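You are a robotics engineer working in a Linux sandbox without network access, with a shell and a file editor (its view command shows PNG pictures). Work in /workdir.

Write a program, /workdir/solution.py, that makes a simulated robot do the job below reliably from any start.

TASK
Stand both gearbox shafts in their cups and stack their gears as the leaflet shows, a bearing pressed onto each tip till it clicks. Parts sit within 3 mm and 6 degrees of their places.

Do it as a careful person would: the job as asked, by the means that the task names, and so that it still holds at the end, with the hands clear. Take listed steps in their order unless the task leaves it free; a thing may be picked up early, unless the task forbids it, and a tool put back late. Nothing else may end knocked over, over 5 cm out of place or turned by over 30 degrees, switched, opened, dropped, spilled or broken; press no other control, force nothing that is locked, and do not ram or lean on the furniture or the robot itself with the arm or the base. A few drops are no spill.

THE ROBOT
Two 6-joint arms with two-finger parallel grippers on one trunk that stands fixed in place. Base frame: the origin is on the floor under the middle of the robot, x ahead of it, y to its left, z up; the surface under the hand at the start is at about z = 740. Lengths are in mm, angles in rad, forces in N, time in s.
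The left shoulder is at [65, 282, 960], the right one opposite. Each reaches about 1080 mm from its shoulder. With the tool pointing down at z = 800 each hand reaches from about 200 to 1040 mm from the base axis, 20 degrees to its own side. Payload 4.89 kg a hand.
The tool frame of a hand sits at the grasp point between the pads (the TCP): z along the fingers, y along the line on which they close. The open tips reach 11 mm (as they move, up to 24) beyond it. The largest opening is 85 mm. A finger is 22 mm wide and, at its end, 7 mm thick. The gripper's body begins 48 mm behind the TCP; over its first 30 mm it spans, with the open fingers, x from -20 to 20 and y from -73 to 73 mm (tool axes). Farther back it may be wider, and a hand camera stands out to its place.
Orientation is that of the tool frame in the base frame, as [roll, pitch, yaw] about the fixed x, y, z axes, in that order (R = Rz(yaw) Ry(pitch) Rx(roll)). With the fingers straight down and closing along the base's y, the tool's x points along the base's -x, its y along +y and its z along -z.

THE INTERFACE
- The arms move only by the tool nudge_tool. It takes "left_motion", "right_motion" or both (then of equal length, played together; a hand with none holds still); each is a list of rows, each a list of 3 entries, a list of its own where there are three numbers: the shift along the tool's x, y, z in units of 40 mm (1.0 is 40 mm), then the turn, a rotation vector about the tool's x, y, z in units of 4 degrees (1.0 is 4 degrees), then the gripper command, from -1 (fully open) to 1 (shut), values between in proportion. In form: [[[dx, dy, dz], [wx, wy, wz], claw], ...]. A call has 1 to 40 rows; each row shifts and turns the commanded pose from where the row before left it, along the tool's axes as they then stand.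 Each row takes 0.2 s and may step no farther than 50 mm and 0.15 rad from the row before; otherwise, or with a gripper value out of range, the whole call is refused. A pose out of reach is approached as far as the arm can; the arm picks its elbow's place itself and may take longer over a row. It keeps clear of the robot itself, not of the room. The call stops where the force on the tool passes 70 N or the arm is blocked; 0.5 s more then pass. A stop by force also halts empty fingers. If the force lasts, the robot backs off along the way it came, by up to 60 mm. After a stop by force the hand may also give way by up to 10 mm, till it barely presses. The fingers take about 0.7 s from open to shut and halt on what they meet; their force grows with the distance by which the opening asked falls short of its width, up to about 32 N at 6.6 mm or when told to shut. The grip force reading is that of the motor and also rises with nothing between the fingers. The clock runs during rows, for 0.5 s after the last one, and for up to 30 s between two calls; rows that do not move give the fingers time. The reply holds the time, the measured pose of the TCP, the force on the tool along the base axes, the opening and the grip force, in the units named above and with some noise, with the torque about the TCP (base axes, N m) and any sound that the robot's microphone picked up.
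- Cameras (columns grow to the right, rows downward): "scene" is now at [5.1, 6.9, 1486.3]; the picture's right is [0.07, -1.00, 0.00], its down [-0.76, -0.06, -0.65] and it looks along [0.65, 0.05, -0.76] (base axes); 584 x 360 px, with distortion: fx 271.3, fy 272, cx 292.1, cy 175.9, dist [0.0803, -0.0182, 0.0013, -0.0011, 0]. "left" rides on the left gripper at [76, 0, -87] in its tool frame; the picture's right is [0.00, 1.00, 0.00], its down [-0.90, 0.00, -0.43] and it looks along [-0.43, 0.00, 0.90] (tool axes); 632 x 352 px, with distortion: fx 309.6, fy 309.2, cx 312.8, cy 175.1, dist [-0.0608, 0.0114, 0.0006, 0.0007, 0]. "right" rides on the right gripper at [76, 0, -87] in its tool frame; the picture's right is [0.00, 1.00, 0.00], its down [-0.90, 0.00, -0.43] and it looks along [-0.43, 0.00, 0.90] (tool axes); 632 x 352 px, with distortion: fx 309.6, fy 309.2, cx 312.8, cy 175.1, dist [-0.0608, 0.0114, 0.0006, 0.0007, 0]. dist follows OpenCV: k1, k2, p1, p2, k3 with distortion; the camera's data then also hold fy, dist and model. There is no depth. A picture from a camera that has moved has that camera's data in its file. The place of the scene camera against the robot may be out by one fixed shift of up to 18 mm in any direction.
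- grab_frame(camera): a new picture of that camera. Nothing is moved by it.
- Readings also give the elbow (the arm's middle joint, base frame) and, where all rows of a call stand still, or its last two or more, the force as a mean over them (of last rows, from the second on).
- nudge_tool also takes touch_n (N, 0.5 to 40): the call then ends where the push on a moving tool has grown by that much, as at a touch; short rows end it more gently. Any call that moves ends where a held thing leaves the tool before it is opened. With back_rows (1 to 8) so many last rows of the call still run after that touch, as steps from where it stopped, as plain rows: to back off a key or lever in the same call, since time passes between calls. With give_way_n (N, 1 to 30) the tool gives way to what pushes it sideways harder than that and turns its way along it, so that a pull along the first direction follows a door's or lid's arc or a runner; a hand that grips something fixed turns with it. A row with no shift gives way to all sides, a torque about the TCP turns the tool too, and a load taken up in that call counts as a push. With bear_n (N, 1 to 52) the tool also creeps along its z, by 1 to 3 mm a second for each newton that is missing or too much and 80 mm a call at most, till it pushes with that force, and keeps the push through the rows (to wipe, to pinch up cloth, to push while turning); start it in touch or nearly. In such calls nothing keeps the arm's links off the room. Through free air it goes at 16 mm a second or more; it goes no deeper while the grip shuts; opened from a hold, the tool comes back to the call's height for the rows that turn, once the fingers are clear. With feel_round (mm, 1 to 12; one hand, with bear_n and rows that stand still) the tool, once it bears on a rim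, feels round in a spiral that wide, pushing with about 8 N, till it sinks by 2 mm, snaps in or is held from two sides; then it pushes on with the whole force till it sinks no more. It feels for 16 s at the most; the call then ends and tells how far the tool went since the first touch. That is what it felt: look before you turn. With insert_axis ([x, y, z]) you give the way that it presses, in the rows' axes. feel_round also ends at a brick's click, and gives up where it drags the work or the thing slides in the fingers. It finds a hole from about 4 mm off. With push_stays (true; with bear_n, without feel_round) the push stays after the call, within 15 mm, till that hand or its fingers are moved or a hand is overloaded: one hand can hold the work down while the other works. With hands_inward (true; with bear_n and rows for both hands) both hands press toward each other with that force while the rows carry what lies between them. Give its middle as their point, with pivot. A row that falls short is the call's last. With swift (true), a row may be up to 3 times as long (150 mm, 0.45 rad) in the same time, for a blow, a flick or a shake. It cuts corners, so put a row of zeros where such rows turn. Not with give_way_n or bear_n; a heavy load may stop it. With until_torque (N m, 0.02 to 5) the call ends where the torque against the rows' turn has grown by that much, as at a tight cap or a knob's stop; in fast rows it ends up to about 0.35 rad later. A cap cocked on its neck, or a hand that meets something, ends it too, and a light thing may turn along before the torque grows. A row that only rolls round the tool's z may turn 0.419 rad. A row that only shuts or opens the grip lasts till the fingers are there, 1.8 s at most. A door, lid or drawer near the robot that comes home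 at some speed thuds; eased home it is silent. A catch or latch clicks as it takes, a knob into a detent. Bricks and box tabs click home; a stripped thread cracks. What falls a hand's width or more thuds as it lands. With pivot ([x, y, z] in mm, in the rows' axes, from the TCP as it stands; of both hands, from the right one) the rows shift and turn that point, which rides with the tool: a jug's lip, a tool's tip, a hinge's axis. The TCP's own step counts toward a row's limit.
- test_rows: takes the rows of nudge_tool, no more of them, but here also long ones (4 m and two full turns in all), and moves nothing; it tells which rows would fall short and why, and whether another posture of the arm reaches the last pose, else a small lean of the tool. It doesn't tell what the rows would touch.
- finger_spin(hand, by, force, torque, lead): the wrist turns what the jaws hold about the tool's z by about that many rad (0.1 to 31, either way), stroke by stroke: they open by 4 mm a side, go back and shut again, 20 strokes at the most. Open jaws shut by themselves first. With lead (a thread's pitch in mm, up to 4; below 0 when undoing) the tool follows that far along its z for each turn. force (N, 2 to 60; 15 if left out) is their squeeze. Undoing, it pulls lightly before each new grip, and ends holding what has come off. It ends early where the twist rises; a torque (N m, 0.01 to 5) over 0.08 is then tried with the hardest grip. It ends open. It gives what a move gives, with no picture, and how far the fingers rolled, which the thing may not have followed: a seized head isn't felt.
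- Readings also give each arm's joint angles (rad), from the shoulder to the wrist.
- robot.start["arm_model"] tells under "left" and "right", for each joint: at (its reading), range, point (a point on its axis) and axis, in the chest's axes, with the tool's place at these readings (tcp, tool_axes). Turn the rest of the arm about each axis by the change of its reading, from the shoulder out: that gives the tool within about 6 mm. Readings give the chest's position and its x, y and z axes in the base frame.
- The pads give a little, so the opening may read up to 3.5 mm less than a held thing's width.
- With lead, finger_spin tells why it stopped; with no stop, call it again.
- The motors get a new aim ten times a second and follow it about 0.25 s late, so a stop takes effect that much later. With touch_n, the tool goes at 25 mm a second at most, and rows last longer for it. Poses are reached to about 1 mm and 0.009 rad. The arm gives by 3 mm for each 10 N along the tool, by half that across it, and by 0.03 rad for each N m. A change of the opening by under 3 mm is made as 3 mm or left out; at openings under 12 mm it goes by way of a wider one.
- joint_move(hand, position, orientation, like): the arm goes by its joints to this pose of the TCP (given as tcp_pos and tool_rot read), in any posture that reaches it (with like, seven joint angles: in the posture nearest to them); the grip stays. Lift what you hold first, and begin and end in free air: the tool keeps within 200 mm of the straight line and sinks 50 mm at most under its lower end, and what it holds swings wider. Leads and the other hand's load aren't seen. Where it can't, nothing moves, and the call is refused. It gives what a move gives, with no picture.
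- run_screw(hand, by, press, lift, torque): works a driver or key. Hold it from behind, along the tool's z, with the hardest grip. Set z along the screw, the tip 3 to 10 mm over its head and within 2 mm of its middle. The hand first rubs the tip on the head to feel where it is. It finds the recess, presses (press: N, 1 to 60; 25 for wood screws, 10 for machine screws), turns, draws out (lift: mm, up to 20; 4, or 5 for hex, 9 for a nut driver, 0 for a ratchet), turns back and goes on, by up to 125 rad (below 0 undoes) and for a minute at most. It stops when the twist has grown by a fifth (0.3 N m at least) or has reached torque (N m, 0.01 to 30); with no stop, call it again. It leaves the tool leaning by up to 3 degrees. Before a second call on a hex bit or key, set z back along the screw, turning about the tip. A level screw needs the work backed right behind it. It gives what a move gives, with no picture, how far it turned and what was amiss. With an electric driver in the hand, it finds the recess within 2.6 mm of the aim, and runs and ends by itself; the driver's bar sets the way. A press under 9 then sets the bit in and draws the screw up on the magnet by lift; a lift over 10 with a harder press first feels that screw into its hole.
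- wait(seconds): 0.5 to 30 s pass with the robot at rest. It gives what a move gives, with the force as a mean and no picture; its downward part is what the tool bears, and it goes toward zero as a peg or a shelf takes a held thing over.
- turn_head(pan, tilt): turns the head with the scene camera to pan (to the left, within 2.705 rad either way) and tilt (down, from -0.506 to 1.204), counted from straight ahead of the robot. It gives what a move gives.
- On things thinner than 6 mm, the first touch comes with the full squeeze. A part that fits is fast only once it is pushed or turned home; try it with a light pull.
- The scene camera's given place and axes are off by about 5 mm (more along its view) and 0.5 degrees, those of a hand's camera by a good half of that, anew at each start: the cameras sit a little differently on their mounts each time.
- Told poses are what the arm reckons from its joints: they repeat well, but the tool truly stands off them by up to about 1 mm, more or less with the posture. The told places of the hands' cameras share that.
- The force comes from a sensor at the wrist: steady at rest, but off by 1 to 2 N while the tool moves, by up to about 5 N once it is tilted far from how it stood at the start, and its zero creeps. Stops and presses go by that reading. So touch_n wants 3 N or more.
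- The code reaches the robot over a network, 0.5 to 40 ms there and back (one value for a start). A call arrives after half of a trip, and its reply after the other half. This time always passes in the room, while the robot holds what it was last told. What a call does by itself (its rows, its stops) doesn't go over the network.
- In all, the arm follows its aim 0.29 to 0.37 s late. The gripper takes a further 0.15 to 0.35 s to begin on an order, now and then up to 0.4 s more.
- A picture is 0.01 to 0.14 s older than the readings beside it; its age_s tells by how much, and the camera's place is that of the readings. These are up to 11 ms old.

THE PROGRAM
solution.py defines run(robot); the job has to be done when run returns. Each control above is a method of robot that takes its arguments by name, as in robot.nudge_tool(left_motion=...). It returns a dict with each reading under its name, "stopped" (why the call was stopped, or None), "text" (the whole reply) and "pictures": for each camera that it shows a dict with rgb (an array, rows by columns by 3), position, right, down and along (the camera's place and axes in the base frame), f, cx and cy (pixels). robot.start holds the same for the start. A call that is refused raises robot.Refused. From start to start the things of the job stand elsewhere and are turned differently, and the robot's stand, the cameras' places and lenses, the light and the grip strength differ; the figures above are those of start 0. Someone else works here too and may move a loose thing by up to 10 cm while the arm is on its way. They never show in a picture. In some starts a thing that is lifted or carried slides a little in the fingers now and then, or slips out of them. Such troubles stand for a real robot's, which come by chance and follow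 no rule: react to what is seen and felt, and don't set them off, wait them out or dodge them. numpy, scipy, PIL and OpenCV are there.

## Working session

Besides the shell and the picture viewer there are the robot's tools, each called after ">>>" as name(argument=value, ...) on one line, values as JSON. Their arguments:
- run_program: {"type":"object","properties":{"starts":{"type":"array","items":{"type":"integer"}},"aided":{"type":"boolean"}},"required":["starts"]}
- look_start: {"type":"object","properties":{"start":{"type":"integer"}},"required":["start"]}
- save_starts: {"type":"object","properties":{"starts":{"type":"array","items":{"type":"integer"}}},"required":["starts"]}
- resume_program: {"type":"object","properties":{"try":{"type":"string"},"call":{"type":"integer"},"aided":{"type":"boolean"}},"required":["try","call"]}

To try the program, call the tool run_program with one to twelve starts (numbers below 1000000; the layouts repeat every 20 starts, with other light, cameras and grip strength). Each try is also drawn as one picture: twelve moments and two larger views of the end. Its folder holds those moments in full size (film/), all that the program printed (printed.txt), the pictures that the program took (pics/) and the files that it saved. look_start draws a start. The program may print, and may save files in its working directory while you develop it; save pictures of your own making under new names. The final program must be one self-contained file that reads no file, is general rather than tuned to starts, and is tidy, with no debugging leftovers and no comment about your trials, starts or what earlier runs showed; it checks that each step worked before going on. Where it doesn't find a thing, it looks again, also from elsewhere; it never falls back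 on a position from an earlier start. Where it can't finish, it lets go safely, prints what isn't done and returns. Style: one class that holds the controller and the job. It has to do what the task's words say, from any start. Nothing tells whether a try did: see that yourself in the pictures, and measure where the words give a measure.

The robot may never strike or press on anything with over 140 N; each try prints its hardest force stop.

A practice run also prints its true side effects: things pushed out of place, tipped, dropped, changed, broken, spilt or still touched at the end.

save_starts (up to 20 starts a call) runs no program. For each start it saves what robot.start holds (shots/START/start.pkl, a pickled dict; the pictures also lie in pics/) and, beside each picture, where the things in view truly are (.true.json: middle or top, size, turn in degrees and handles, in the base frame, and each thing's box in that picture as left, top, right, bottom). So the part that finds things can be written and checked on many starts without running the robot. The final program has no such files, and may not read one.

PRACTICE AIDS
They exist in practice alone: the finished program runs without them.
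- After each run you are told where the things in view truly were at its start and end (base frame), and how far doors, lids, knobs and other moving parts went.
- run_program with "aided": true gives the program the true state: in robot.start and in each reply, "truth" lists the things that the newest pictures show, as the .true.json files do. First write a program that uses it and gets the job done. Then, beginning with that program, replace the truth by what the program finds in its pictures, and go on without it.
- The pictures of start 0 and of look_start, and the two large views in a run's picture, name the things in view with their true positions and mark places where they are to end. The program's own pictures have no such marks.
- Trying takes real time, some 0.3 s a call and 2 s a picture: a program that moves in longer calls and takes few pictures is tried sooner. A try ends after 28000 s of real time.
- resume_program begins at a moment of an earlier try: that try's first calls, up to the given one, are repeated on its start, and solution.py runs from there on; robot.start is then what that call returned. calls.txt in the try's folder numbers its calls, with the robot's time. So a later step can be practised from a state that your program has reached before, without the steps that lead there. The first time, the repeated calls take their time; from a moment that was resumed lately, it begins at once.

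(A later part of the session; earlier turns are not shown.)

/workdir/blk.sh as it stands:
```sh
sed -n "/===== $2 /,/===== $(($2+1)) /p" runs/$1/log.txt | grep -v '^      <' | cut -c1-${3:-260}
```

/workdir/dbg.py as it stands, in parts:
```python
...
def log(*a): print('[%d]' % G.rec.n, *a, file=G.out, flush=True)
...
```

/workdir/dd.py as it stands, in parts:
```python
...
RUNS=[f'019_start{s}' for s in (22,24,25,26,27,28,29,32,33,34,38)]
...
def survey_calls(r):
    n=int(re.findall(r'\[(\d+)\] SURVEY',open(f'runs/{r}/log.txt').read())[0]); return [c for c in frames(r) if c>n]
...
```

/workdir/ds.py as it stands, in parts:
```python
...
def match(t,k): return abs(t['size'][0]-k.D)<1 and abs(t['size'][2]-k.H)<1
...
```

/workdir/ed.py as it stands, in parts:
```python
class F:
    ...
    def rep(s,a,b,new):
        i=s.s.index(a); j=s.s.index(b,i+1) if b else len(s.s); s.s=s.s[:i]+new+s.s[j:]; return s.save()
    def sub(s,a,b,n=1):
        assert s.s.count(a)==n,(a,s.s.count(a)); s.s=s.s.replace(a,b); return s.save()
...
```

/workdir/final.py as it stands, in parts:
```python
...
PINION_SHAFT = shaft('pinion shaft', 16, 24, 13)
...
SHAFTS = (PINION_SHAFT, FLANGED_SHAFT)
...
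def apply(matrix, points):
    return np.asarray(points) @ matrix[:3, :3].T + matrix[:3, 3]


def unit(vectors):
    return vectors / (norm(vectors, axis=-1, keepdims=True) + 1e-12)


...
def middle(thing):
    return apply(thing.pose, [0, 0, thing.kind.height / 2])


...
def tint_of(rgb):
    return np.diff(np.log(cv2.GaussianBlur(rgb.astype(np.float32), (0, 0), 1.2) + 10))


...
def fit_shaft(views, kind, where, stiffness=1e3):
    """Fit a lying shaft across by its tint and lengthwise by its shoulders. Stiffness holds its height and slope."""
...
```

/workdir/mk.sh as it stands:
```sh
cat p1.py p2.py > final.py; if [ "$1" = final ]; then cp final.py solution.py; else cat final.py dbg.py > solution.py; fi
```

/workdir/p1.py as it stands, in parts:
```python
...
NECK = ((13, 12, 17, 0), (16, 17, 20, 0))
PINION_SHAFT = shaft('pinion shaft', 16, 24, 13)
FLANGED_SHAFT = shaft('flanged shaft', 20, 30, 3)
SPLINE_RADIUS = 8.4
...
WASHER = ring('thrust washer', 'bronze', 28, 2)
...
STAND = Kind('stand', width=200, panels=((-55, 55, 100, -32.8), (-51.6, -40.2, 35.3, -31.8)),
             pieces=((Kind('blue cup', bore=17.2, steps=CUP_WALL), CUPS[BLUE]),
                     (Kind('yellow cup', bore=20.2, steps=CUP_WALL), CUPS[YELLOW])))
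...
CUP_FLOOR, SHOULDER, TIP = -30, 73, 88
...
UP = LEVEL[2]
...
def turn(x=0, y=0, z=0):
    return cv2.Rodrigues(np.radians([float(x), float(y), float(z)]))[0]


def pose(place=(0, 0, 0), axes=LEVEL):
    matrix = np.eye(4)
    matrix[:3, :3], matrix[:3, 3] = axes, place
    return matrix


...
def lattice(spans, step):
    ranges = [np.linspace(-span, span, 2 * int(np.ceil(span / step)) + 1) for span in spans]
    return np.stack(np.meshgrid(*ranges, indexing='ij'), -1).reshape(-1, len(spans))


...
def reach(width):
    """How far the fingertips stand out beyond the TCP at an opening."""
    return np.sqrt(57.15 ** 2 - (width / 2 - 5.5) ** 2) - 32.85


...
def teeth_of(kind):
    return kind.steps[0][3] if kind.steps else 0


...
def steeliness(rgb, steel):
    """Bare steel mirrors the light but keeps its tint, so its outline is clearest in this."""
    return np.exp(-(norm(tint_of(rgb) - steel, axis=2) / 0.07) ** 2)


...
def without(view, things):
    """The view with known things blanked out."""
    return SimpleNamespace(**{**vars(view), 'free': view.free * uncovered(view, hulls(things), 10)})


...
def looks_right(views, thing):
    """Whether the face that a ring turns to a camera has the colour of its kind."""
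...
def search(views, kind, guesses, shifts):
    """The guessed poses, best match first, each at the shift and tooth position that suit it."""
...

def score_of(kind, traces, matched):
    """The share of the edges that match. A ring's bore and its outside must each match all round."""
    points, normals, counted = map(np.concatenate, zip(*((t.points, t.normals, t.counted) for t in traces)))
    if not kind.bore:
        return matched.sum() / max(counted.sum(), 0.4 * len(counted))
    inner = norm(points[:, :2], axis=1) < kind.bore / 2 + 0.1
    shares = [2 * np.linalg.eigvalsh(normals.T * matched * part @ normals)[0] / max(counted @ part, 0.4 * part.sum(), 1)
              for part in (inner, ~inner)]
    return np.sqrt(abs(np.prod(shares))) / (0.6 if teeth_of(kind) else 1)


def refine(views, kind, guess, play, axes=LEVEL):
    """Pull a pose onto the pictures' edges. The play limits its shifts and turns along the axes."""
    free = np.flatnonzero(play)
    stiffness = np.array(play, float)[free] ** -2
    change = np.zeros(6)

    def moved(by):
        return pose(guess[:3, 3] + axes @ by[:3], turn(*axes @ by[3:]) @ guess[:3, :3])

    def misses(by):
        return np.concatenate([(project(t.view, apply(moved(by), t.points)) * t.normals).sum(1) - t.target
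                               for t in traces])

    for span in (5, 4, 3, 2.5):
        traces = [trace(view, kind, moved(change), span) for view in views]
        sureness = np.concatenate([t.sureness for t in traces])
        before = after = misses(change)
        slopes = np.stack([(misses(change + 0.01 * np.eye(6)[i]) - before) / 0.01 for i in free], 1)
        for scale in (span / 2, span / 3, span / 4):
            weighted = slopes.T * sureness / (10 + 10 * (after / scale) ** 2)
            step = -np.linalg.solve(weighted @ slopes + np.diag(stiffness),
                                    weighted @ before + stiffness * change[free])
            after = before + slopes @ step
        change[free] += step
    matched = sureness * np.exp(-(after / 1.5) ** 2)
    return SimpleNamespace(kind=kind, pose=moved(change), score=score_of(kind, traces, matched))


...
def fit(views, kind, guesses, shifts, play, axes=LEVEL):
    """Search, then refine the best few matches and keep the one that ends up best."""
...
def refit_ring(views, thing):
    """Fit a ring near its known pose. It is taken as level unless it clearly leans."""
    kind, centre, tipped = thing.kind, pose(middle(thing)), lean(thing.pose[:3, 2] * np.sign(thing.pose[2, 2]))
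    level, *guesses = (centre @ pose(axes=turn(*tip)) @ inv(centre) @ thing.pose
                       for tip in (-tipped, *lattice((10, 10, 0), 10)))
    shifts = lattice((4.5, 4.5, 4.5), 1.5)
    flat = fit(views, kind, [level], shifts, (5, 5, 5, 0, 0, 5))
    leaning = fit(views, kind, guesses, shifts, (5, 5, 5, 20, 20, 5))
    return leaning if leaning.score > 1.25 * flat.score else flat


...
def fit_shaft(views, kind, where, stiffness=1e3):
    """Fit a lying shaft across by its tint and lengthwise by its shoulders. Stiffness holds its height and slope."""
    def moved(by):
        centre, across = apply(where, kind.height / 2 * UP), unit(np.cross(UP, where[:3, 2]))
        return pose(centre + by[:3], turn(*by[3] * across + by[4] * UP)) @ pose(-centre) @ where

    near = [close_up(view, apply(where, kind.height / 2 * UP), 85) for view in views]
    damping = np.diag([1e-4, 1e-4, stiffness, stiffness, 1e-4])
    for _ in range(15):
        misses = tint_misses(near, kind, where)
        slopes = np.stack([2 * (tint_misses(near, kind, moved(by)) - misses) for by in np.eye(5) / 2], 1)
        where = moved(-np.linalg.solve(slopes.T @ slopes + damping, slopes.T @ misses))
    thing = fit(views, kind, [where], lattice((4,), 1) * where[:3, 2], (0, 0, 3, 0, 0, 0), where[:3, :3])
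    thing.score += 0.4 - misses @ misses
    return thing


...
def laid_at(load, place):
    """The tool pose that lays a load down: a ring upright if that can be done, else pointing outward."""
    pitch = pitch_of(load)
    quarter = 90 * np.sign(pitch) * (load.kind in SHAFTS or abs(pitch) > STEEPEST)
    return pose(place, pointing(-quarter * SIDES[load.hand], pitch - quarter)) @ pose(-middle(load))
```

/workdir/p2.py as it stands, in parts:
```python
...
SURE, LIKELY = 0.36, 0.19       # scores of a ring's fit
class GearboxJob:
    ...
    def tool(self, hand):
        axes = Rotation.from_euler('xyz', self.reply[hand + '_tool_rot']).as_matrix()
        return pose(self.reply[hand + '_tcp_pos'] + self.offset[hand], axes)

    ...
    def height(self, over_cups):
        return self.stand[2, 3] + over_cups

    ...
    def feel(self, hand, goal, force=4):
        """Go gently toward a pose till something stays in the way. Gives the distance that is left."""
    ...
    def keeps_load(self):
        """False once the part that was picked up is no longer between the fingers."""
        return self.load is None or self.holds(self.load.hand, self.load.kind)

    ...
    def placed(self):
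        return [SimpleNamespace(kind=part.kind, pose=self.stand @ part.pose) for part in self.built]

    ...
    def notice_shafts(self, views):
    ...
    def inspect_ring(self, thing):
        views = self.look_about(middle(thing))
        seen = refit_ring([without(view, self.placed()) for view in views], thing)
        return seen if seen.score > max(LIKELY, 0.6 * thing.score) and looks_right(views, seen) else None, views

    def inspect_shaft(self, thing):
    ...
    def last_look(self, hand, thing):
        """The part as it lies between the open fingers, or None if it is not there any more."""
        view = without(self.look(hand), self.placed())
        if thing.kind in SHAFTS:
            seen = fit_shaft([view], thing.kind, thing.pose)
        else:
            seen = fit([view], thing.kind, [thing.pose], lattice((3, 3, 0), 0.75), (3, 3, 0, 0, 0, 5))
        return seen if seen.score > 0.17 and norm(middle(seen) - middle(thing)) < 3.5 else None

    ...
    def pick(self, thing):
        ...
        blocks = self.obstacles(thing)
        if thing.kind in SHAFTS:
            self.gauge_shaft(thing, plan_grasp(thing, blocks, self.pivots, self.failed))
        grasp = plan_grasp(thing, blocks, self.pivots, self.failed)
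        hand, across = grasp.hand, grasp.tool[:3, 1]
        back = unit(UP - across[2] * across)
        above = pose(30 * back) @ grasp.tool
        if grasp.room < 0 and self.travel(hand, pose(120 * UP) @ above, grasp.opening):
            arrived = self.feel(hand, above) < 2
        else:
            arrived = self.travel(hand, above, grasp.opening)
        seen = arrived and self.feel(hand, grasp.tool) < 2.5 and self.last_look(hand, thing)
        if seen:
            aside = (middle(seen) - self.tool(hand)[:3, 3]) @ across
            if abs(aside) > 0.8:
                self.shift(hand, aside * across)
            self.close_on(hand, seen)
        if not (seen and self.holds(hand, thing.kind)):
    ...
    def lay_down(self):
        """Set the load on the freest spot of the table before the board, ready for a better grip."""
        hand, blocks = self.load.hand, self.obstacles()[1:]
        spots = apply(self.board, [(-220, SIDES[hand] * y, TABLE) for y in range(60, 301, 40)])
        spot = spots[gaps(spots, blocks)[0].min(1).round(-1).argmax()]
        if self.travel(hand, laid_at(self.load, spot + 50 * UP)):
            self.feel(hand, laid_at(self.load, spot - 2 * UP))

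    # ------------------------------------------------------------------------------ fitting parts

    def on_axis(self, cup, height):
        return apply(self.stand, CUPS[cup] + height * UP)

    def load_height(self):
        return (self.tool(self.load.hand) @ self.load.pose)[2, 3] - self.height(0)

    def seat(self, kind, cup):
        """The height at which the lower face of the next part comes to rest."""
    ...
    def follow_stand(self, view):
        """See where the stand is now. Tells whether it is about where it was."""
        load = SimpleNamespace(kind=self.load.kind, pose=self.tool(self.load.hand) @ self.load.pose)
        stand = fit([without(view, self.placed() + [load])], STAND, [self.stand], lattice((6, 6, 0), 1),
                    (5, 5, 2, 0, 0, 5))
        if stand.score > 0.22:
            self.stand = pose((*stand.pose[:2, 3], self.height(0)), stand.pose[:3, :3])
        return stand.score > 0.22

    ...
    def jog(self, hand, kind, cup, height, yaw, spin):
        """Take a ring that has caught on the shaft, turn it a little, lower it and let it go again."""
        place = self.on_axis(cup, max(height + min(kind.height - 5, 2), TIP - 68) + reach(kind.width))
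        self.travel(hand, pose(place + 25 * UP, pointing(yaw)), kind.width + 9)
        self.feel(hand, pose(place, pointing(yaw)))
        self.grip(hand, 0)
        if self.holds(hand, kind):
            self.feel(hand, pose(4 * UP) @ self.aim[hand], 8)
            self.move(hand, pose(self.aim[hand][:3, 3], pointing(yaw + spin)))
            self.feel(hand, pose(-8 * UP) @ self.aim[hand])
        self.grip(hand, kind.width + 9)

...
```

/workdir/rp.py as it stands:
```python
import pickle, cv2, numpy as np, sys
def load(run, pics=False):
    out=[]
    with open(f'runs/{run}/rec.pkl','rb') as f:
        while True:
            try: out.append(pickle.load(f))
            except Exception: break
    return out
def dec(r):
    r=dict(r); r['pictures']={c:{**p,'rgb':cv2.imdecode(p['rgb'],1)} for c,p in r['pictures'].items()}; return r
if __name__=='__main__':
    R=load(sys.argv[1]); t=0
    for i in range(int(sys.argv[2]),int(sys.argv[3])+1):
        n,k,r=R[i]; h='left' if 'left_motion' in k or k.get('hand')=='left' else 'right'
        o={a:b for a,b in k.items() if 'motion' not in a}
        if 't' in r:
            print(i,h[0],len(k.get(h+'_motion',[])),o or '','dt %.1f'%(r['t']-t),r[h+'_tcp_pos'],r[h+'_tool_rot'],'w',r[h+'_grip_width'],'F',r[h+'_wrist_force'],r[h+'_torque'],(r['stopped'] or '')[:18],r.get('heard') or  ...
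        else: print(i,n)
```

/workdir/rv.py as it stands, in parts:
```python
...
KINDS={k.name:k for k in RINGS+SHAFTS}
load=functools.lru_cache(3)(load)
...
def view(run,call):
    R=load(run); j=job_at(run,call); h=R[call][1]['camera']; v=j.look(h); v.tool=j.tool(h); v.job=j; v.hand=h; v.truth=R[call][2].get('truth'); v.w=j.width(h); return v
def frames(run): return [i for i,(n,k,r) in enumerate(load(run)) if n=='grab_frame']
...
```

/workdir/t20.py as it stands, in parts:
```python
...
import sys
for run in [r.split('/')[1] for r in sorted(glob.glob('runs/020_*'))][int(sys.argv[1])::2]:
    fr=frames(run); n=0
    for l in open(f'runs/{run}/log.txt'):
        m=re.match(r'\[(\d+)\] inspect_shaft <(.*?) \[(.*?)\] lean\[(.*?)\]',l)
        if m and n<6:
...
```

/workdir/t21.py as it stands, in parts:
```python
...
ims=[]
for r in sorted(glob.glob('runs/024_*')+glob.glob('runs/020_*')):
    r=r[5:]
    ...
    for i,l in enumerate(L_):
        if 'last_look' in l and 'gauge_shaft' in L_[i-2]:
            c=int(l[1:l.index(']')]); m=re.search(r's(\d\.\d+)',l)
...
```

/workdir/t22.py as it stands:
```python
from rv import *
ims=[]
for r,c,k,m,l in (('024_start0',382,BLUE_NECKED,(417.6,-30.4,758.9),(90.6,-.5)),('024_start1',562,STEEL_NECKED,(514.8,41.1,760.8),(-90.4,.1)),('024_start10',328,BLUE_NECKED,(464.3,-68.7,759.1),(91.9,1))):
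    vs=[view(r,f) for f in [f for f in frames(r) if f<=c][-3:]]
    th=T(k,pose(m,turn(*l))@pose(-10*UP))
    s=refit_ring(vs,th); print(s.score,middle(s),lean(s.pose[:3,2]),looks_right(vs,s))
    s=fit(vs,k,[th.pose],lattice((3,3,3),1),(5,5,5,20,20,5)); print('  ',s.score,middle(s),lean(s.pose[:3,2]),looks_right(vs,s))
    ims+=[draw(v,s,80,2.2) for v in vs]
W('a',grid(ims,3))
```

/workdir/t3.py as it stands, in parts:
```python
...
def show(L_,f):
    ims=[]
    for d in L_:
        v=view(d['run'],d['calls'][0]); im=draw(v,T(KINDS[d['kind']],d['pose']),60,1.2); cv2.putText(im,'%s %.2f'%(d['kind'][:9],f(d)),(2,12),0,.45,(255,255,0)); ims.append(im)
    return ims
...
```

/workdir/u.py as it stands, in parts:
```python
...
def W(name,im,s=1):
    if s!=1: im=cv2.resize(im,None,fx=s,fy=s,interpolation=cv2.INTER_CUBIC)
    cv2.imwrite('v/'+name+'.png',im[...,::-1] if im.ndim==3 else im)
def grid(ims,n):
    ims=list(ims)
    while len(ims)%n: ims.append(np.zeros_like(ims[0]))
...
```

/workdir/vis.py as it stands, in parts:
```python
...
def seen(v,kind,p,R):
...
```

```bash
cd /workdir && cat ed.py; cp p1.py p1_024.py; cp p2.py p2_024.py; cat > e.py <<'E'
from ed import F
f=F('p1.py')
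f.rep('def score_of(kind','def refine(','''def score_of(kind, traces, matched):
    """The share of the edges that match. A ring's bore and its outside must each match as far round as they show."""
    def all_round(weights):
        return 2 * np.linalg.eigvalsh(normals.T * weights @ normals)[0]

    points, normals, counted = map(np.concatenate, zip(*((t.points, t.normals, t.counted) for t in traces)))
    if not kind.bore:
        return matched.sum() / max(counted.sum(), 0.4 * len(counted))
    inner = norm(points[:, :2], axis=1) < kind.bore / 2 + 0.1
    shares = [(all_round(matched * part) + max(0.85 - all_round(part) / part.sum(), 0) * (matched @ part))
              / max(counted @ part, 0.4 * part.sum()) for part in (inner, ~inner) if part.any()]
    return abs(np.prod(shares)) ** (1 / len(shares)) / (0.6 if teeth_of(kind) else 1)


''')
E
python e.py; sh mk.sh; python t22.py
```

```text
class F:
    def __init__(s,f): s.f=f; s.s=open(f).read()
    def rep(s,a,b,new):
        i=s.s.index(a); j=s.s.index(b,i+1) if b else len(s.s); s.s=s.s[:i]+new+s.s[j:]; return s.save()
    def sub(s,a,b,n=1):
        assert s.s.count(a)==n,(a,s.s.count(a)); s.s=s.s.replace(a,b); return s.save()
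    def save(s): open(s.f,'w').write(s.s); return s
0.2665404272481201 [417.21 -29.96 757.84] [90.95 -1.32  0.  ] True
   0.2694370023907403 [417.2  -29.95 757.92] [90.95 -1.42  0.  ] True
0.4229983597630611 [515.38  40.96 761.5 ] [-90.86   0.     0.  ] True
   0.42533935873298345 [515.36  40.95 761.54] [-91.03   0.02   0.  ] True
0.39611459568088975 [464.73 -68.99 758.73] [91.34 -1.28  0.  ] True
   0.3934568690710276 [465.21 -68.98 758.74] [91.22 -0.38  0.  ] True
```

```bash
cd /workdir && cat dd.py | head -30; export OMP_NUM_THREADS=1 OPENBLAS_NUM_THREADS=1; (timeout 570 python tn.py drop 0 > o0.txt 2>&1 &) ; timeout 570 python tn.py drop 1 > o1.txt 2>&1; sleep 5; cat o0.txt o1.txt | cut -c1-330
```

```text
from rv import *
import time
RUNS=[f'019_start{s}' for s in (22,24,25,26,27,28,29,32,33,34,38)]
def kind_of(t):
    n=t['name']
    if n=='necked gear': return BLUE_NECKED if t['size'][0]<40 else STEEL_NECKED
    return KINDS.get({'shaft collar':'collar','gear bush':'bush','shaft bearing':'bearing'}.get(n,n))
def floors_of(j): return np.array([block(j.board@pose((27,0,TABLE)),2000,2000,0),block(j.board@pose((27,0,BOARD_TOP)),152,390,0),block(j.stand@pose(PLATE*UP),55,100,0)])
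def survey_calls(r):
    n=int(re.findall(r'\[(\d+)\] SURVEY',open(f'runs/{r}/log.txt').read())[0]); return [c for c in frames(r) if c>n]
def truths(r):
    out=[]
    for c in survey_calls(r)[::-1]:
        for t in load(r)[c][2]['truth']:
            if kind_of(t) and all(norm(np.subtract(t['centre'],o['centre']))>3 or o['name']!=t['name'] for o in out): out.append(t)
    return out
def closes(r):
    fr=frames(r); T_=truths(r)
    for n,c in re.findall(r'\[(\d+)\] CLOSE .*\[(.*)\]',open(f'runs/{r}/log.txt').read()):
        i=fr.index(int(n)); c=np.array(c.split(),float); yield min(T_,key=lambda t:norm(t['centre']-c)),fr[i-1:i+1]
019_start22 293s low [0.24 0.41] miss []  BAD(small gear 0.45 e129 t70/29) BAD(small gear 0.44 e94 t70/29) BAD(large drilled gear 0.31 e185 t74/0) BAD(thrust washer 0.28 e509 t59/0)
019_start24 154s low [0.4  0.42] miss []  S(0.44 [-0.4  0.   0.8] 2) S(0.39 [ 0.   1.1 -0. ] 4) BAD(bearing 0.58 e1730 t16/None) BAD(bearing 0.58 e1730 t32/None) BAD(large drilled gear 0.24 e210 t57/180) BAD(thrust washer 0.22 e489 t51/136)
019_start26 112s low [0.3 0.4] miss ['thrust washer']  BAD(small gear 0.62 e139 t70/44) BAD(small gear 0.54 e100 t70/44) BAD(plain gear 0.25 e2 t0/17)
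019_start28 53s low [0.31 0.36] miss []  BAD(bearing 0.42 e1730 t46/None) BAD(bearing 0.26 e1730 t0/None) BAD(thrust washer 0.21 e634 t57/0) BAD(thrust washer 0.20 e662 t62/0)
019_start32 22s low [0.36 0.38] miss ['thrust washer']  BAD(thrust washer 0.43 e27 t27/0)
```

```bash
cd /workdir && cat > e.py <<'E'
from ed import F
f=F('p1.py')
f.rep('def score_of(kind','def refine(','''def score_of(kind, traces, matched, lenience=0):
    """The share of the edges that match. A ring's bore and its outside must each match all round.

    Lenience makes up for what cannot match all round because it is seen edge-on.
    """
    def all_round(weights):
        return 2 * np.linalg.eigvalsh(normals.T * weights @ normals)[0]

    def share(part):
        count = max(part.sum(), 1)
        edge_on = max(lenience - all_round(part) / count, 0)
        return (all_round(matched * part) + edge_on * matched @ part) / max(counted @ part, 0.4 * count)

    points, normals, counted = map(np.concatenate, zip(*((t.points, t.normals, t.counted) for t in traces)))
    if not kind.bore:
        return matched.sum() / max(counted.sum(), 0.4 * len(counted))
    inner = norm(points[:, :2], axis=1) < kind.bore / 2 + 0.1
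    return np.sqrt(abs(share(inner) * share(~inner))) / (0.6 if teeth_of(kind) else 1)


''')
f.sub('''    return SimpleNamespace(kind=kind, pose=moved(change), score=score_of(kind, traces, matched))
''','''    return SimpleNamespace(kind=kind, pose=moved(change), score=score_of(kind, traces, matched),
                           lenient_score=score_of(kind, traces, matched, 0.85))
''')
f.sub('''    return leaning if leaning.score > 1.25 * flat.score else flat''','''    return leaning if leaning.lenient_score > 1.25 * flat.lenient_score else flat''')
E
python e.py; sh mk.sh; cat t20.py; cat > t23.py <<'E'
# shaft fits: dataset of inspect and last-look frames
from rv import *
import pickle
D=[]
for r in sorted(glob.glob('runs/024_*')+glob.glob('runs/020_*')):
    r=r[5:]; L_=open(f'runs/{r}/log.txt').read().split('\n'); fr=frames(r); n=0
    for i,l in enumerate(L_):
        if ' inspect_shaft' in l or 'last_look' in l and 'gauge_shaft' in L_[i-2]:
            n+=1
            if n>12: break
            last='last_look' in l; c=int(l[1:l.index(']')]); m=re.search(r'<([a-z ]*) \[(.*?)\] lean\[(.*?)\]',L_[i-2] if last else l)
            mid=np.array(m.group(2).split(),float); p=pose(mid,turn(*map(float,m.group(3).split())))@pose(-59*UP)
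            vs=[view(r,f) for f in [f for f in fr if f<=c][-1 if last else -3:]]
            t=min([t for t in vs[-1].truth if t['name'] in('pinion shaft','flanged shaft')],key=lambda t:norm(t['centre']-mid),default=None)
            vs=[without(v,v.job.placed()) if last else v for v in vs]
            D.append((r,c,last,m.group(1),p,t,[dict(camera=v.camera,lens=v.lens,steel=v.steel,grain=v.grain,rgb=cv2.imencode('.png',v.rgb)[1],free=cv2.imencode('.png',v.free)[1]) for v in vs]))
pickle.dump(D,open('shafts2.pkl','wb')); print(len(D))
E
python t23.py; ls -la shafts2.pkl
```

```text
from rv import *
import sys
for run in [r.split('/')[1] for r in sorted(glob.glob('runs/020_*'))][int(sys.argv[1])::2]:
    fr=frames(run); n=0
    for l in open(f'runs/{run}/log.txt'):
        m=re.match(r'\[(\d+)\] inspect_shaft <(.*?) \[(.*?)\] lean\[(.*?)\]',l)
        if m and n<6:
            n+=1; c=int(m[1]); vs=[view(run,x) for x in [f for f in fr if f<=c][-3:]]
            where=pose(np.array(m[3].split(),float),turn(*np.array(m[4].split(),float)))@pose(-59*UP)
            fs=[fit_shaft(vs,k,where,1e-3) for k in SHAFTS]
            b=best_of(fs); f2=[fit_shaft(vs,k,b.pose,1e-3) for k in SHAFTS]
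            t=min([t for t in vs[-1].truth if 'shaft' in t['name'][-5:]],key=lambda t:norm(middle(b)-t['centre']))
            print(run,c,m[2][:3],t['name'][:3],'%.2f %.2f | %.2f %.2f'%tuple(f.score for f in fs+f2),middle(b)-t['centre'],'' if b.kind.name==t['name'] else 'WRONG',flush=True)
138
-rw-r--r-- 1 agent agent 286633660 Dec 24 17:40 shafts2.pkl
```

```bash
cd /workdir && cat > t24.py <<'E'
from rv import *
import pickle,sys
D=pickle.load(open('shafts2.pkl','rb'))
def d_(rgb,steel): return norm(tint_of(rgb) - steel, axis=2)
V={'old':S.steeliness,
 'cauchy':lambda rgb,steel: 1/(1+(d_(rgb,steel)/0.07)**2),
 'exp':lambda rgb,steel: np.exp(-d_(rgb,steel)/0.15),
 'exp3':lambda rgb,steel: np.exp(-d_(rgb,steel)/0.3),
 'sat':lambda rgb,steel: np.maximum(np.exp(-(d_(rgb,steel)/0.07)**2),rgb.min(2)>235),
 'cauchy1':lambda rgb,steel: 1/(1+(d_(rgb,steel)/0.11)**2),}
for name in sys.argv[1:]:
    S.steeliness=V[name]; out={0:[],1:[]}
    for r,c,last,kn,p,t,vs in D:
        if t is None or norm(apply(p,59*UP)-t['centre'])>20: continue
        vs=[SimpleNamespace(**{**v,'rgb':cv2.imdecode(v['rgb'],1),'free':cv2.imdecode(v['free'],0)}) for v in vs]
        k=KINDS[t['name']]; o=SHAFTS[k is PINION_SHAFT]
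        if last: s=fit_shaft(vs,k,p); m=0
        else: s=fit_shaft(vs,k,p,1e-3); m=s.score-fit_shaft(vs,o,p,1e-3).score
        e=middle(s)-t['centre']; a=s.pose[:3,2]
        out[last].append((s.score,abs(e@unit(np.cross(UP,a))),abs(e@a),abs(e[2]),m))
    for last in (0,1):
        A=np.array(out[last]); print(name,last,len(A),'score',np.sort(A[:,0])[[0,1,3,10,30]],'side',np.sort(A[:,1])[[-1,-2,-4,-10,-30]],'along',np.sort(A[:,2])[[-1,-2,-4,-10]],'z',np.sort(A[:,3])[[-1,-2,-4,-10]],'margin',np.sort(A[:,4])[[0,1,3,10]],flush=True)
E
export OMP_NUM_THREADS=1 OPENBLAS_NUM_THREADS=1; python t24.py old exp sat > o0.txt & python t24.py cauchy exp3 cauchy1 >o1.txt; wait; cat o0.txt o1.txt
```

```text
old 0 71 score [0.16 0.25 0.38 0.44 0.49] side [1.94 1.5  1.29 1.16 0.8 ] along [14.6  10.88  1.98  1.58] z [3.98 2.9  2.63 1.97] margin [-0.05  0.01  0.06  0.08]
old 1 67 score [0.01 0.07 0.08 0.35 0.46] side [4.04 3.81 3.19 1.72 1.21] along [13.01  2.44  2.25  1.32] z [6.6  1.88 1.67 0.94] margin [0. 0. 0. 0.]
exp 0 71 score [0.25 0.25 0.37 0.43 0.49] side [1.5  1.43 1.33 1.02 0.66] along [15.18 11.07  2.27  1.73] z [2.94 2.88 2.12 1.52] margin [-0.05 -0.03  0.04  0.07]
exp 1 67 score [0.13 0.26 0.27 0.32 0.43] side [2.37 2.31 2.14 1.84 1.29] along [13.33  2.32  2.1   1.3 ] z [6.67 1.89 1.77 0.94] margin [0. 0. 0. 0.]
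sat 0 71 score [0.2  0.27 0.37 0.44 0.49] side [1.6  1.48 1.3  1.18 0.79] along [15.53 11.2   2.04  1.41] z [4.08 3.33 2.64 1.89] margin [-0.04  0.02  0.05  0.08]
sat 1 67 score [0.11 0.11 0.15 0.35 0.45] side [3.1  3.07 2.59 1.67 1.21] along [13.01  2.41  2.25  1.42] z [6.6  1.84 1.71 0.95] margin [0. 0. 0. 0.]
cauchy 0 71 score [0.22 0.25 0.37 0.45 0.51] side [1.52 1.33 1.31 1.06 0.77] along [16.22 10.95  1.95  1.68] z [2.69 2.53 2.3  1.66] margin [-0.05  0.    0.05  0.08]
cauchy 1 67 score [0.09 0.14 0.18 0.34 0.45] side [3.56 3.19 2.75 1.76 1.27] along [13.04  2.52  2.23  1.23] z [6.61 1.91 1.68 0.94] margin [0. 0. 0. 0.]
exp3 0 71 score [0.26 0.26 0.37 0.43 0.49] side [1.45 1.38 1.28 0.96 0.6 ] along [15.98 11.18  2.31  1.67] z [3.36 2.91 1.86 1.44] margin [-0.1  -0.05  0.03  0.06]
exp3 1 67 score [0.14 0.25 0.28 0.35 0.43] side [2.11 2.07 1.93 1.73 1.23] along [12.99  2.14  1.99  1.14] z [6.61 1.88 1.7  0.94] margin [0. 0. 0. 0.]
cauchy1 0 71 score [0.26 0.27 0.38 0.45 0.51] side [1.37 1.23 1.2  0.95 0.56] along [15.83 11.01  2.35  1.78] z [2.88 2.71 2.1  1.44] margin [-0.06 -0.04  0.04  0.06]
cauchy1 1 67 score [0.15 0.28 0.31 0.36 0.47] side [2.08 1.99 1.81 1.57 1.05] along [13.01  2.26  1.94  1.29] z [6.68 1.94 1.8  0.95] margin [0. 0. 0. 0.]
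```

```bash
cd /workdir && cat > t25.py <<'E'
from dd import *
import sys
def d_(rgb,steel): return norm(tint_of(rgb) - steel, axis=2)
if sys.argv[1]=='new': S.steeliness=lambda rgb,steel: 1/(1+(d_(rgb,steel)/0.11)**2)
runs=sorted(d[5:] for d in glob.glob('runs/02[04]_*') if glob.glob(d+'/state*'))
for r,mode in [(r,'first') for r in runs]+[(r,'drop') for r in RUNS]:
    n=min(int(re.findall(r'state(\d+)',f)[0]) for f in glob.glob(f'runs/{r}/state*.pkl'))
    calls=[c for c in frames(r) if c<=n][-12:] if mode=='first' else survey_calls(r)[:12]
    vs=[view(r,c) for c in calls]; j=vs[0].job; j.loose=[]; j.built=[]
    Tr={t['name']:t for v in vs for t in v.truth if t['name'] in ('pinion shaft','flanged shaft')}
    if any(abs(t['centre'][2]-822)<2 for t in Tr.values()): continue
    j.notice_shafts(vs)
    print(r,mode,' '.join('%s %.2f e%.1f'%(t.kind.name[:3],t.score,norm(middle(t)-Tr[t.kind.name]['centre'])) for t in sorted(j.loose,key=lambda t:t.kind.name)),flush=True)
E
export OMP_NUM_THREADS=1 OPENBLAS_NUM_THREADS=1; timeout 570 python t25.py old > o0.txt & timeout 570 python t25.py new >o1.txt; wait; paste o0.txt <(cut -d' ' -f3- o1.txt)
```

```text
020_start12 first fla 0.41 e2.5 pin 0.46 e2.1	fla 0.43 e1.7 pin 0.45 e2.4
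020_start13 first fla 0.37 e1.3 pin 0.45 e1.4	fla 0.39 e1.5 pin 0.45 e1.5
020_start16 first fla 0.45 e1.4 pin 0.46 e2.3	fla 0.45 e1.7 pin 0.45 e2.6
020_start18 first fla 0.44 e1.4 pin 0.43 e2.2	fla 0.45 e1.1 pin 0.45 e2.6
020_start2 first fla 0.45 e1.0 pin 0.48 e1.9	fla 0.46 e0.7 pin 0.48 e2.1
020_start3 first fla 0.43 e1.1 pin 0.44 e1.8	fla 0.44 e1.6 pin 0.45 e2.0
020_start4 first fla 0.45 e1.7 pin 0.46 e1.7	fla 0.47 e1.8 pin 0.46 e1.8
020_start5 first fla 0.43 e1.1 pin 0.46 e2.6	fla 0.43 e1.1 pin 0.46 e2.6
020_start6 first fla 0.48 e1.0 pin 0.47 e1.4	fla 0.48 e1.2 pin 0.47 e1.7
020_start7 first fla 0.46 e0.7 pin 0.48 e2.3	fla 0.47 e0.7 pin 0.48 e2.6
020_start8 first fla 0.49 e0.9 pin 0.45 e2.0	fla 0.51 e1.0 pin 0.46 e2.3
020_start9 first fla 0.51 e1.2 pin 0.46 e1.8	fla 0.51 e0.9 pin 0.46 e2.0
024_start0 first fla 0.43 e1.6 pin 0.47 e0.9	fla 0.43 e1.7 pin 0.47 e1.0
024_start1 first fla 0.49 e1.8 pin 0.45 e1.4	fla 0.49 e2.0 pin 0.45 e1.9
024_start10 first fla 0.47 e0.8 pin 0.48 e0.9	fla 0.47 e0.9 pin 0.47 e1.1
024_start11 first fla 0.44 e1.2 pin 0.48 e1.9	fla 0.45 e1.2 pin 0.47 e2.1
024_start12 first fla 0.41 e1.9 pin 0.45 e1.9	fla 0.44 e1.4 pin 0.45 e2.0
024_start14 first fla 0.44 e1.0 pin 0.49 e1.5	fla 0.45 e1.1 pin 0.48 e1.6
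024_start15 first fla 0.47 e1.6 pin 0.48 e2.3	fla 0.47 e1.6 pin 0.47 e2.6
024_start16 first fla 0.42 e2.2 pin 0.48 e2.3	fla 0.43 e2.4 pin 0.48 e2.6
024_start17 first fla 0.43 e2.3 pin 0.43 e3.3	fla 0.43 e2.3 pin 0.42 e3.5
024_start18 first fla 0.45 e1.1 pin 0.44 e2.6	fla 0.48 e0.7 pin 0.45 e2.9
024_start19 first fla 0.44 e1.0 pin 0.50 e2.0	fla 0.46 e1.0 pin 0.50 e2.0
024_start9 first fla 0.45 e1.3 pin 0.48 e2.1	fla 0.46 e0.5 pin 0.48 e2.4
019_start24 drop fla 0.39 e1.1 pin 0.44 e0.9	fla 0.40 e2.0 pin 0.42 e0.6
019_start27 drop fla 0.49 e1.2 pin 0.46 e2.0	fla 0.52 e1.2 pin 0.43 e2.1
019_start29 drop fla 0.54 e1.1 pin 0.49 e1.1	fla 0.52 e1.1 pin 0.47 e1.0
019_start33 drop pin 0.39 e1.6	pin 0.37 e1.4
019_start34 drop pin 0.42 e64.9	pin 0.41 e64.9
```

```bash
cd /workdir && python rp.py 024_start18 174 180 | cut -c1-190; python rp.py 024_start18 218 226 | cut -c1-190; cat > t21.py <<'E'
from rv import *
r='024_start18'
W('a',grid([cv2.resize(view(r,c).rgb,None,fx=.5,fy=.5) for c in (161,163,165,224)],2))
E
python t21.py
```

```text
174 r 6 {'touch_n': 4} dt 318.6 [837.7, -244.0, 790.4] [3.14, -0.003, 2.405] w 0.0 F [-0.3, -0.1, 0.4] [-0.03, -0.01, 0.0] stopped in row 3 ( 
175 r 7  dt 2.3 [838.3, -244.0, 919.7] [3.138, -0.003, 2.405] w 0.0 F [-0.1, -0.1, -0.8] [0.0, 0.0, -0.03]  
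176 r 3  dt 1.3 [809.8, -218.3, 930.6] [3.138, -0.002, 2.405] w 36.0 F [0.3, 0.3, -0.6] [-0.04, 0.04, -0.02]  
177 r 40 {'touch_n': 4} dt 8.7 [809.6, -218.3, 814.0] [3.138, -0.003, 2.405] w 36.0 F [0.5, 0.4, -0.5] [-0.06, 0.08, 0.0]  
178 r 2 {'touch_n': 4} dt 1.2 [809.4, -218.4, 812.0] [3.138, -0.003, 2.405] w 36.0 F [0.1, 0.6, 0.0] [-0.09, 0.0, 0.0]  
179 r 1  dt 0.9 [809.5, -218.4, 812.0] [3.138, -0.003, 2.405] w 36.0 F [0.2, 0.5, 0.3] [-0.09, 0.02, 0.0]  
180 r 4  dt 1.5 [809.7, -218.4, 841.2] [3.138, -0.003, 2.405] w 36.0 F [-0.4, 0.2, -0.9] [-0.04, -0.08, -0.04]  
218 r 6 {'touch_n': 4} dt 399.3 [839.7, -241.5, 790.7] [3.14, -0.003, 2.375] w 0.0 F [0.4, 0.0, 0.7] [-0.05, 0.03, -0.01] stopped in row 3 ( 
219 r 7  dt 2.3 [839.8, -241.6, 920.1] [3.14, -0.001, 2.375] w 0.0 F [-0.7, 0.3, -0.7] [-0.04, -0.08, -0.03]  
220 r 3  dt 1.3 [812.4, -215.1, 930.8] [3.14, -0.001, 2.375] w 36.0 F [-0.1, -0.1, -1.5] [0.01, -0.03, -0.01]  
221 r 40 {'touch_n': 4} dt 8.7 [812.3, -215.1, 814.6] [3.14, -0.001, 2.375] w 36.0 F [0.1, -0.2, -0.6] [0.02, 0.02, 0.01]  
222 r 2 {'touch_n': 4} dt 1.1 [812.3, -214.9, 811.9] [3.14, -0.001, 2.375] w 36.0 F [-0.1, 0.7, -0.2] [-0.1, -0.01, -0.01]  
223 r 12 {'touch_n': 4} dt 3.2 [811.9, -214.8, 781.1] [3.14, -0.001, 2.375] w 36.0 F [-0.3, 0.1, -0.5] [-0.02, -0.05, -0.01]  
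224 grab_frame
225 r 1  dt 1.8 [811.9, -214.8, 781.1] [3.14, -0.003, 2.375] w 16.3 F [-0.4, 0.1, -0.6] [0.0, -0.07, -0.01]  
226 r 7 {'touch_n': 12} dt 2.1 [811.6, -215.0, 797.1] [3.14, -0.001, 2.375] w 16.3 F [-0.6, 0.1, -2.9] [-0.04, -0.09, -0.02]  
```

View /workdir/v/a.png

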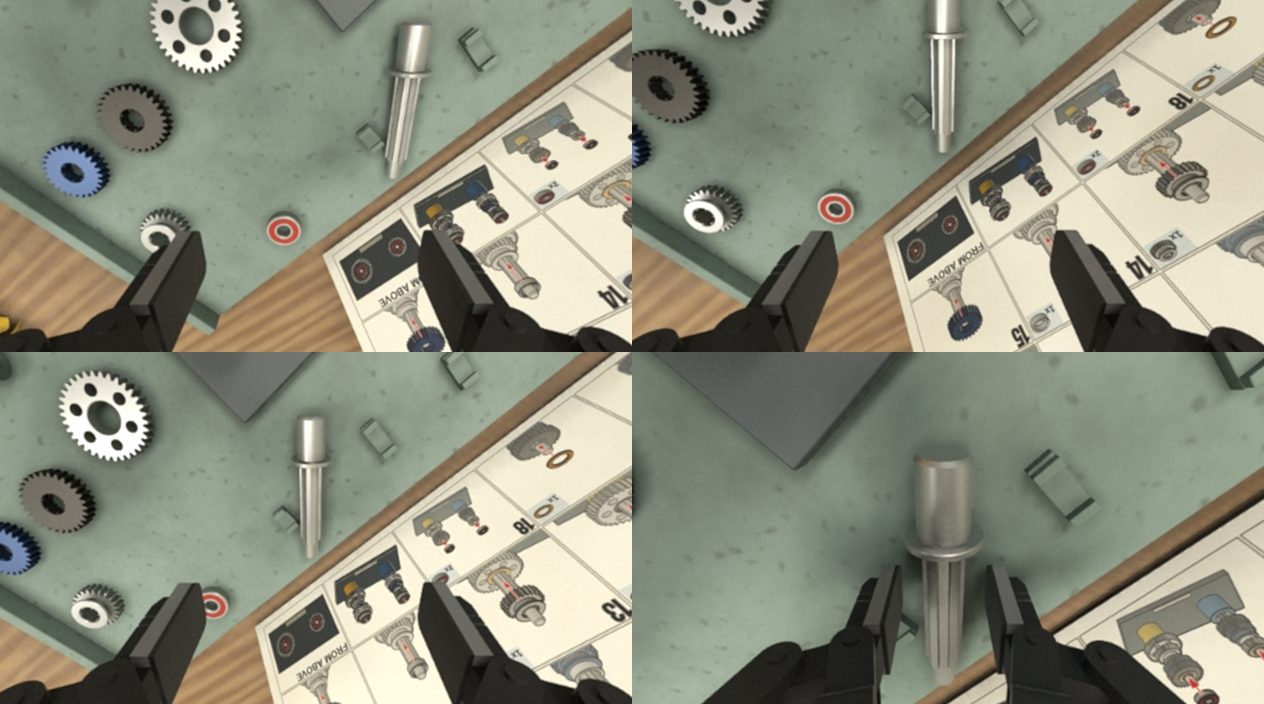

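```bash
cd /workdir && cat > e.py <<'E'
from ed import F
f=F('p1.py')
f.sub('''    return np.exp(-(norm(tint_of(rgb) - steel, axis=2) / 0.07) ** 2)''','''    return 1 / (1 + (norm(tint_of(rgb) - steel, axis=2) / 0.11) ** 2)''')
f.sub('''    thing.score += 0.4 - misses @ misses
''','''    thing.score = thing.lenient_score = thing.score + 0.4 - misses @ misses
''')
f=F('p2.py')
f.sub('''        return seen if seen.score > max(LIKELY, 0.6 * thing.score) and looks_right(views, seen) else None, views
''','''        confirmed = seen.lenient_score > max(LIKELY, 0.5 * thing.score) and looks_right(views, seen)
        return seen if confirmed else None, views
''')
f.sub('''seen if seen.score > 0.17 and''','''seen if seen.lenient_score > 0.17 and''')
f.sub('''self.feel(hand, above) < 2
''','''self.feel(hand, above) < 4
''')
f.sub('''            self.feel(hand, laid_at(self.load, spot - 2 * UP))
''','''            self.feel(hand, laid_at(self.load, spot - 2 * UP))
        if self.keeps_load():
            self.loose.append(self.carried())
''')
f.sub('''    def load_height(self):
        return (self.tool(self.load.hand) @ self.load.pose)[2, 3] - self.height(0)
''','''    def carried(self):
        """The load with its pose in the base frame."""
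        return SimpleNamespace(kind=self.load.kind, pose=self.tool(self.load.hand) @ self.load.pose, score=0)

    def load_height(self):
        return self.carried().pose[2, 3] - self.height(0)
''')
f.sub('''        load = SimpleNamespace(kind=self.load.kind, pose=self.tool(self.load.hand) @ self.load.pose)
        stand = fit([without(view, self.placed() + [load])], STAND, [self.stand], lattice((6, 6, 0), 1),
                    (5, 5, 2, 0, 0, 5))
''','''        view = without(view, self.placed() + [self.carried()])
        stand = fit([view], STAND, [self.stand], lattice((6, 6, 0), 1), (5, 5, 2, 0, 0, 5))
''')
f.sub('''        place = self.on_axis(cup, max(height + min(kind.height - 5, 2), TIP - 68) + reach(kind.width))
''','''        tips = max(height - 12 if kind is WASHER else height + 2, self.seat(kind, cup) + 1, TIP - 68)
        place = self.on_axis(cup, tips + reach(kind.width))
''')
E
python e.py; sh mk.sh; sh blk.sh 024_start15 8 170 | tail -22;  sh blk.sh 024_start16 16 170 | tail -18; sh blk.sh 024_start1 10 170 | tail -14; sh blk.sh 024_start14 8 200 | tail -n +8 | head -24;
```

```text
[307] ===== 8 thrust washer t 501.4
[314] inspect_ring <thrust washer [495.1  70.  763.9] lean[0. 0.] s0.64 err[ 0.1 -0.  -0.1]> -> (<thrust washer [495.   70.1 764.5] lean[0. 0.] s0.85 err[0.  0.1 0.5]>,(v
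[314] plan_grasp  -> <yaw 0 lean[ 0. -0.] open 37 room 3.8 cost 0.0 z 784.0>  
[318] last_look  -> <thrust washer [495.1  70.3 764.5] lean[0. 0.] s0.50 err[0.1 0.3 0.5]>  
[320] pick  -> True <thrust washer [494.7  69.9 780.1] lean[-0.2 -0. ] s0.00 err[-0.3 -0.1  0.1]/2> in hand [ 0.7  0.  20.1] 
[324] follow_load v -> None <thrust washer [585.2 -14.9 895.6] lean[-0.2 -0. ] s0.00 err[0.2 0.1 0.6]/2> in hand [ 0.5 -0.  20.1] 
[324] follow_stand v -> True [584.8 -69.7 793. ] 
[326] enter 0 88 70.0 -> (0,0)  
[334]       feel left 1.8 h 71.8 F [0.0, 0.0, 2.4] [0.04, 0.02, 0.04] <thrust washer [583.7 -14.8 865.8] lean[-0.2 -0. ] s0.00 err[-0.3  0.2 -0.2]/2> in hand [ 0.5 -0.  2
[342]       feel left 1.9 h 71.8 F [-0.4, 0.5, 2.7] [-0.02, -0.02, 0.02] <thrust washer [585.1 -16.1 865.8] lean[-0.2 -0. ] s0.00 err[ 0.1 -0.1 -0.2]/2> in hand [ 0.5 -0.
[342] pass_shoulder 0 70.0 (0,0) -> None  
[342] deliver 0 -> True  
[348] touch left [584.6 -14.7 893. ] 34.0 19.5 # -> 866.5  
[348] excess left thrust washer 0 -> 2.5  
[354] jog left thrust washer 0 71.5 0 22 -> None  
[358] touch left [584.6 -14.7 893. ] 34.0 19.5 # -> 866.3  
[358] excess left thrust washer 0 -> 2.3  
[368] jog left thrust washer 0 71.3 -60 22 -> None  
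[372] touch left [584.6 -14.7 893. ] 34.0 19.5 # -> 863.6  
[372] excess left thrust washer 0 -> -0.4  
[372] ===== 9 bush t 587.5
[582] follow_load v -> None <thrust washer [ 634.6 -175.   895.6] lean[-0.   0.1] s0.00 err[ 0.6  0.  -0.4]/1> in hand [ 0.1  0.1 19.8] 
[582] follow_stand v -> True [ 634.7 -120.9  793.3] 
[585]       feel left 1.6 h 71.6 F [0.6, -0.1, 3.4] [-0.02, 0.13, 0.0] <thrust washer [ 634.7 -176.1  865.9] lean[-0.   0.1] s0.00 err[ 0.7 -0.1 -0.1]/1> in hand [ 0.1  0
[585] enter 1 88 70.0 -> (0,0)  
[589]       feel left 1.7 h 71.7 F [0.4, 0.1, 2.8] [-0.04, 0.11, 0.0] <thrust washer [ 635.4 -176.4  866. ] lean[-0.   0.1] s0.00 err[ 0.4 -0.4 -0. ]/1> in hand [ 0.1  0.
[593]       feel left 1.6 h 71.6 F [0.7, 0.0, 2.7] [-0.03, 0.15, -0.01] <thrust washer [ 633.3 -175.9  865.9] lean[-0.   0.1] s0.00 err[ 1.3  0.1 -0.1]/1> in hand [ 0.1  
[597]       feel left 1.6 h 71.6 F [0.6, -0.4, 3.0] [0.01, 0.13, -0.01] <thrust washer [ 634.1 -175.2  865.9] lean[-0.   0.1] s0.00 err[ 1.1 -0.2 -0.1]/1> in hand [ 0.1  
[601] pass_shoulder 1 70.0 (0,0) -> None  
[601] deliver 1 -> True  
[607] touch right [ 634.6 -175.9  893.3] 34.0 19.5 # -> 866.5  
[607] excess right thrust washer 1 -> 2.2  
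[617] jog right thrust washer 1 71.2 0 22 -> None  
[621] touch right [ 634.6 -175.9  893.3] 34.0 19.5 # -> 866.7  
[621] excess right thrust washer 1 -> 2.4  
[631] jog right thrust washer 1 71.4 -60 22 -> None  
[635] touch right [ 634.6 -175.9  893.3] 34.0 19.5 # -> 864.1  
[635] excess right thrust washer 1 -> -0.2  
[635] ===== 17 bearing t 1016.7
[409] plan_grasp  -> <yaw 0 lean[  0. -15.] open 70 room 4.6 cost 9.5 z 771.8>  
[413] last_look  -> <large drilled gear [ 882.9 -324.4  755.1] lean[0. 0.] s0.69 err[-0.1  0.6  0.1]>  
[415] pick  -> True <large drilled gear [ 882.8 -324.8  771.7] lean[0.1 0.1] s0.00 err[-0.2  0.2 -0.3]> in hand [-0.7  0.  17.4] 
[418] follow_load v -> None <large drilled gear [734.8 -73.9 899.4] lean[-0.2  0.5] s0.00 err[-0.2  1.1  0.4]> in hand [-0.4  0.2 17.4] 
[418] follow_stand v -> True [735.8 -18.9 792.8] 
[420] enter 1 88 20.8 -> (0,0)  
[420] pass_shoulder 1 20.8 (0,0) -> None  
[420] deliver 1 -> True  
[426] touch right [735.9 -73.9 892.8] 90.0 40 # -> 815.9  
[426] excess right large drilled gear 1 -> 8.1  
[436] jog right large drilled gear 1 11.1 0 22 -> None  
[440] touch right [735.9 -73.9 892.8] 90.0 40 # -> 807.8  
[440] excess right large drilled gear 1 -> -0.0  
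[440] ===== 11 thrust washer t 733.9
[351] deliver 0 -> False  
[359] notice (v,v,v) -> None missing []
[365] inspect_ring <thrust washer [580.7 170.7 750.5] lean[0. 0.] s0.79 err[ 0.7 -0.3  0.5]> -> (<thrust washer [580.7 170.9 750.5] lean[0. 0.] s0.83 err[ 0.7 -0.1  0.5]>,(v,v,v))  
[365] plan_grasp  -> <yaw 0 lean[ 0. -0.] open 37 room 4.1 cost 7.5 z 775.0>  
[369] last_look  -> <thrust washer [580.4 170.7 750.5] lean[0. 0.] s0.55 err[ 0.4 -0.3  0.5]>  
[373] pick  -> True <thrust washer [580.5 171.2 765.9] lean[ 0.2 -0. ] s0.00> in hand [ 0.9  0.  22.4] 
[376] follow_load v -> None <thrust washer [634.2  84.2 895.5] lean[ 0.2 -0. ] s0.00> in hand [ 0.9  0.  22.4] 
[376] follow_stand v -> True [634.9  30.1 793.3] 
[378] enter 0 88 70.0 -> (0,0)  
[378] pass_shoulder 0 70.0 (0,0) -> None  
[378] deliver 0 -> True  
[384] touch left [634.7  85.1 893.3] 34.0 19.5 # -> 862.0  
[384] excess left thrust washer 0 -> -2.3  
[391] notice (v,v,v) -> None missing []
[397] inspect_ring <thrust washer [580.6 171.1 750.6] lean[0. 0.] s0.72 err[0.6 0.1 0.6]> -> (<thrust washer [580.6 171.  751.3] lean[0. 0.] s0.83 err[0.6 0.  1.3]>,(v,v,v))  
[397] plan_grasp  -> <yaw 0 lean[ 0. -0.] open 37 room 3.5 cost 6.0 z 774.7>  
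[401] last_look  -> <thrust washer [579.7 171.  751.3] lean[0. 0.] s0.53 err[-0.3  0.   1.3]>  
[405] pick  -> True <thrust washer [579.4 170.8 766.6] lean[0.2 0. ] s0.00 err[-0.6 -0.2  1.6]> in hand [ 1.   0.  21.4] 
[408] follow_load v -> None <thrust washer [634.2  84.4 895.8] lean[0.2 0. ] s0.00 err[-0.8  0.4  1.8]> in hand [ 0.9 -0.1 21.4] 
[408] follow_stand v -> True [634.7  30.4 793.3] 
[410] enter 0 88 70.0 -> (0,0)  
[410] pass_shoulder 0 70.0 (0,0) -> None  
[410] deliver 0 -> True  
[416] touch left [634.5  85.4 893.3] 34.0 19.5 # -> 864.1  
```

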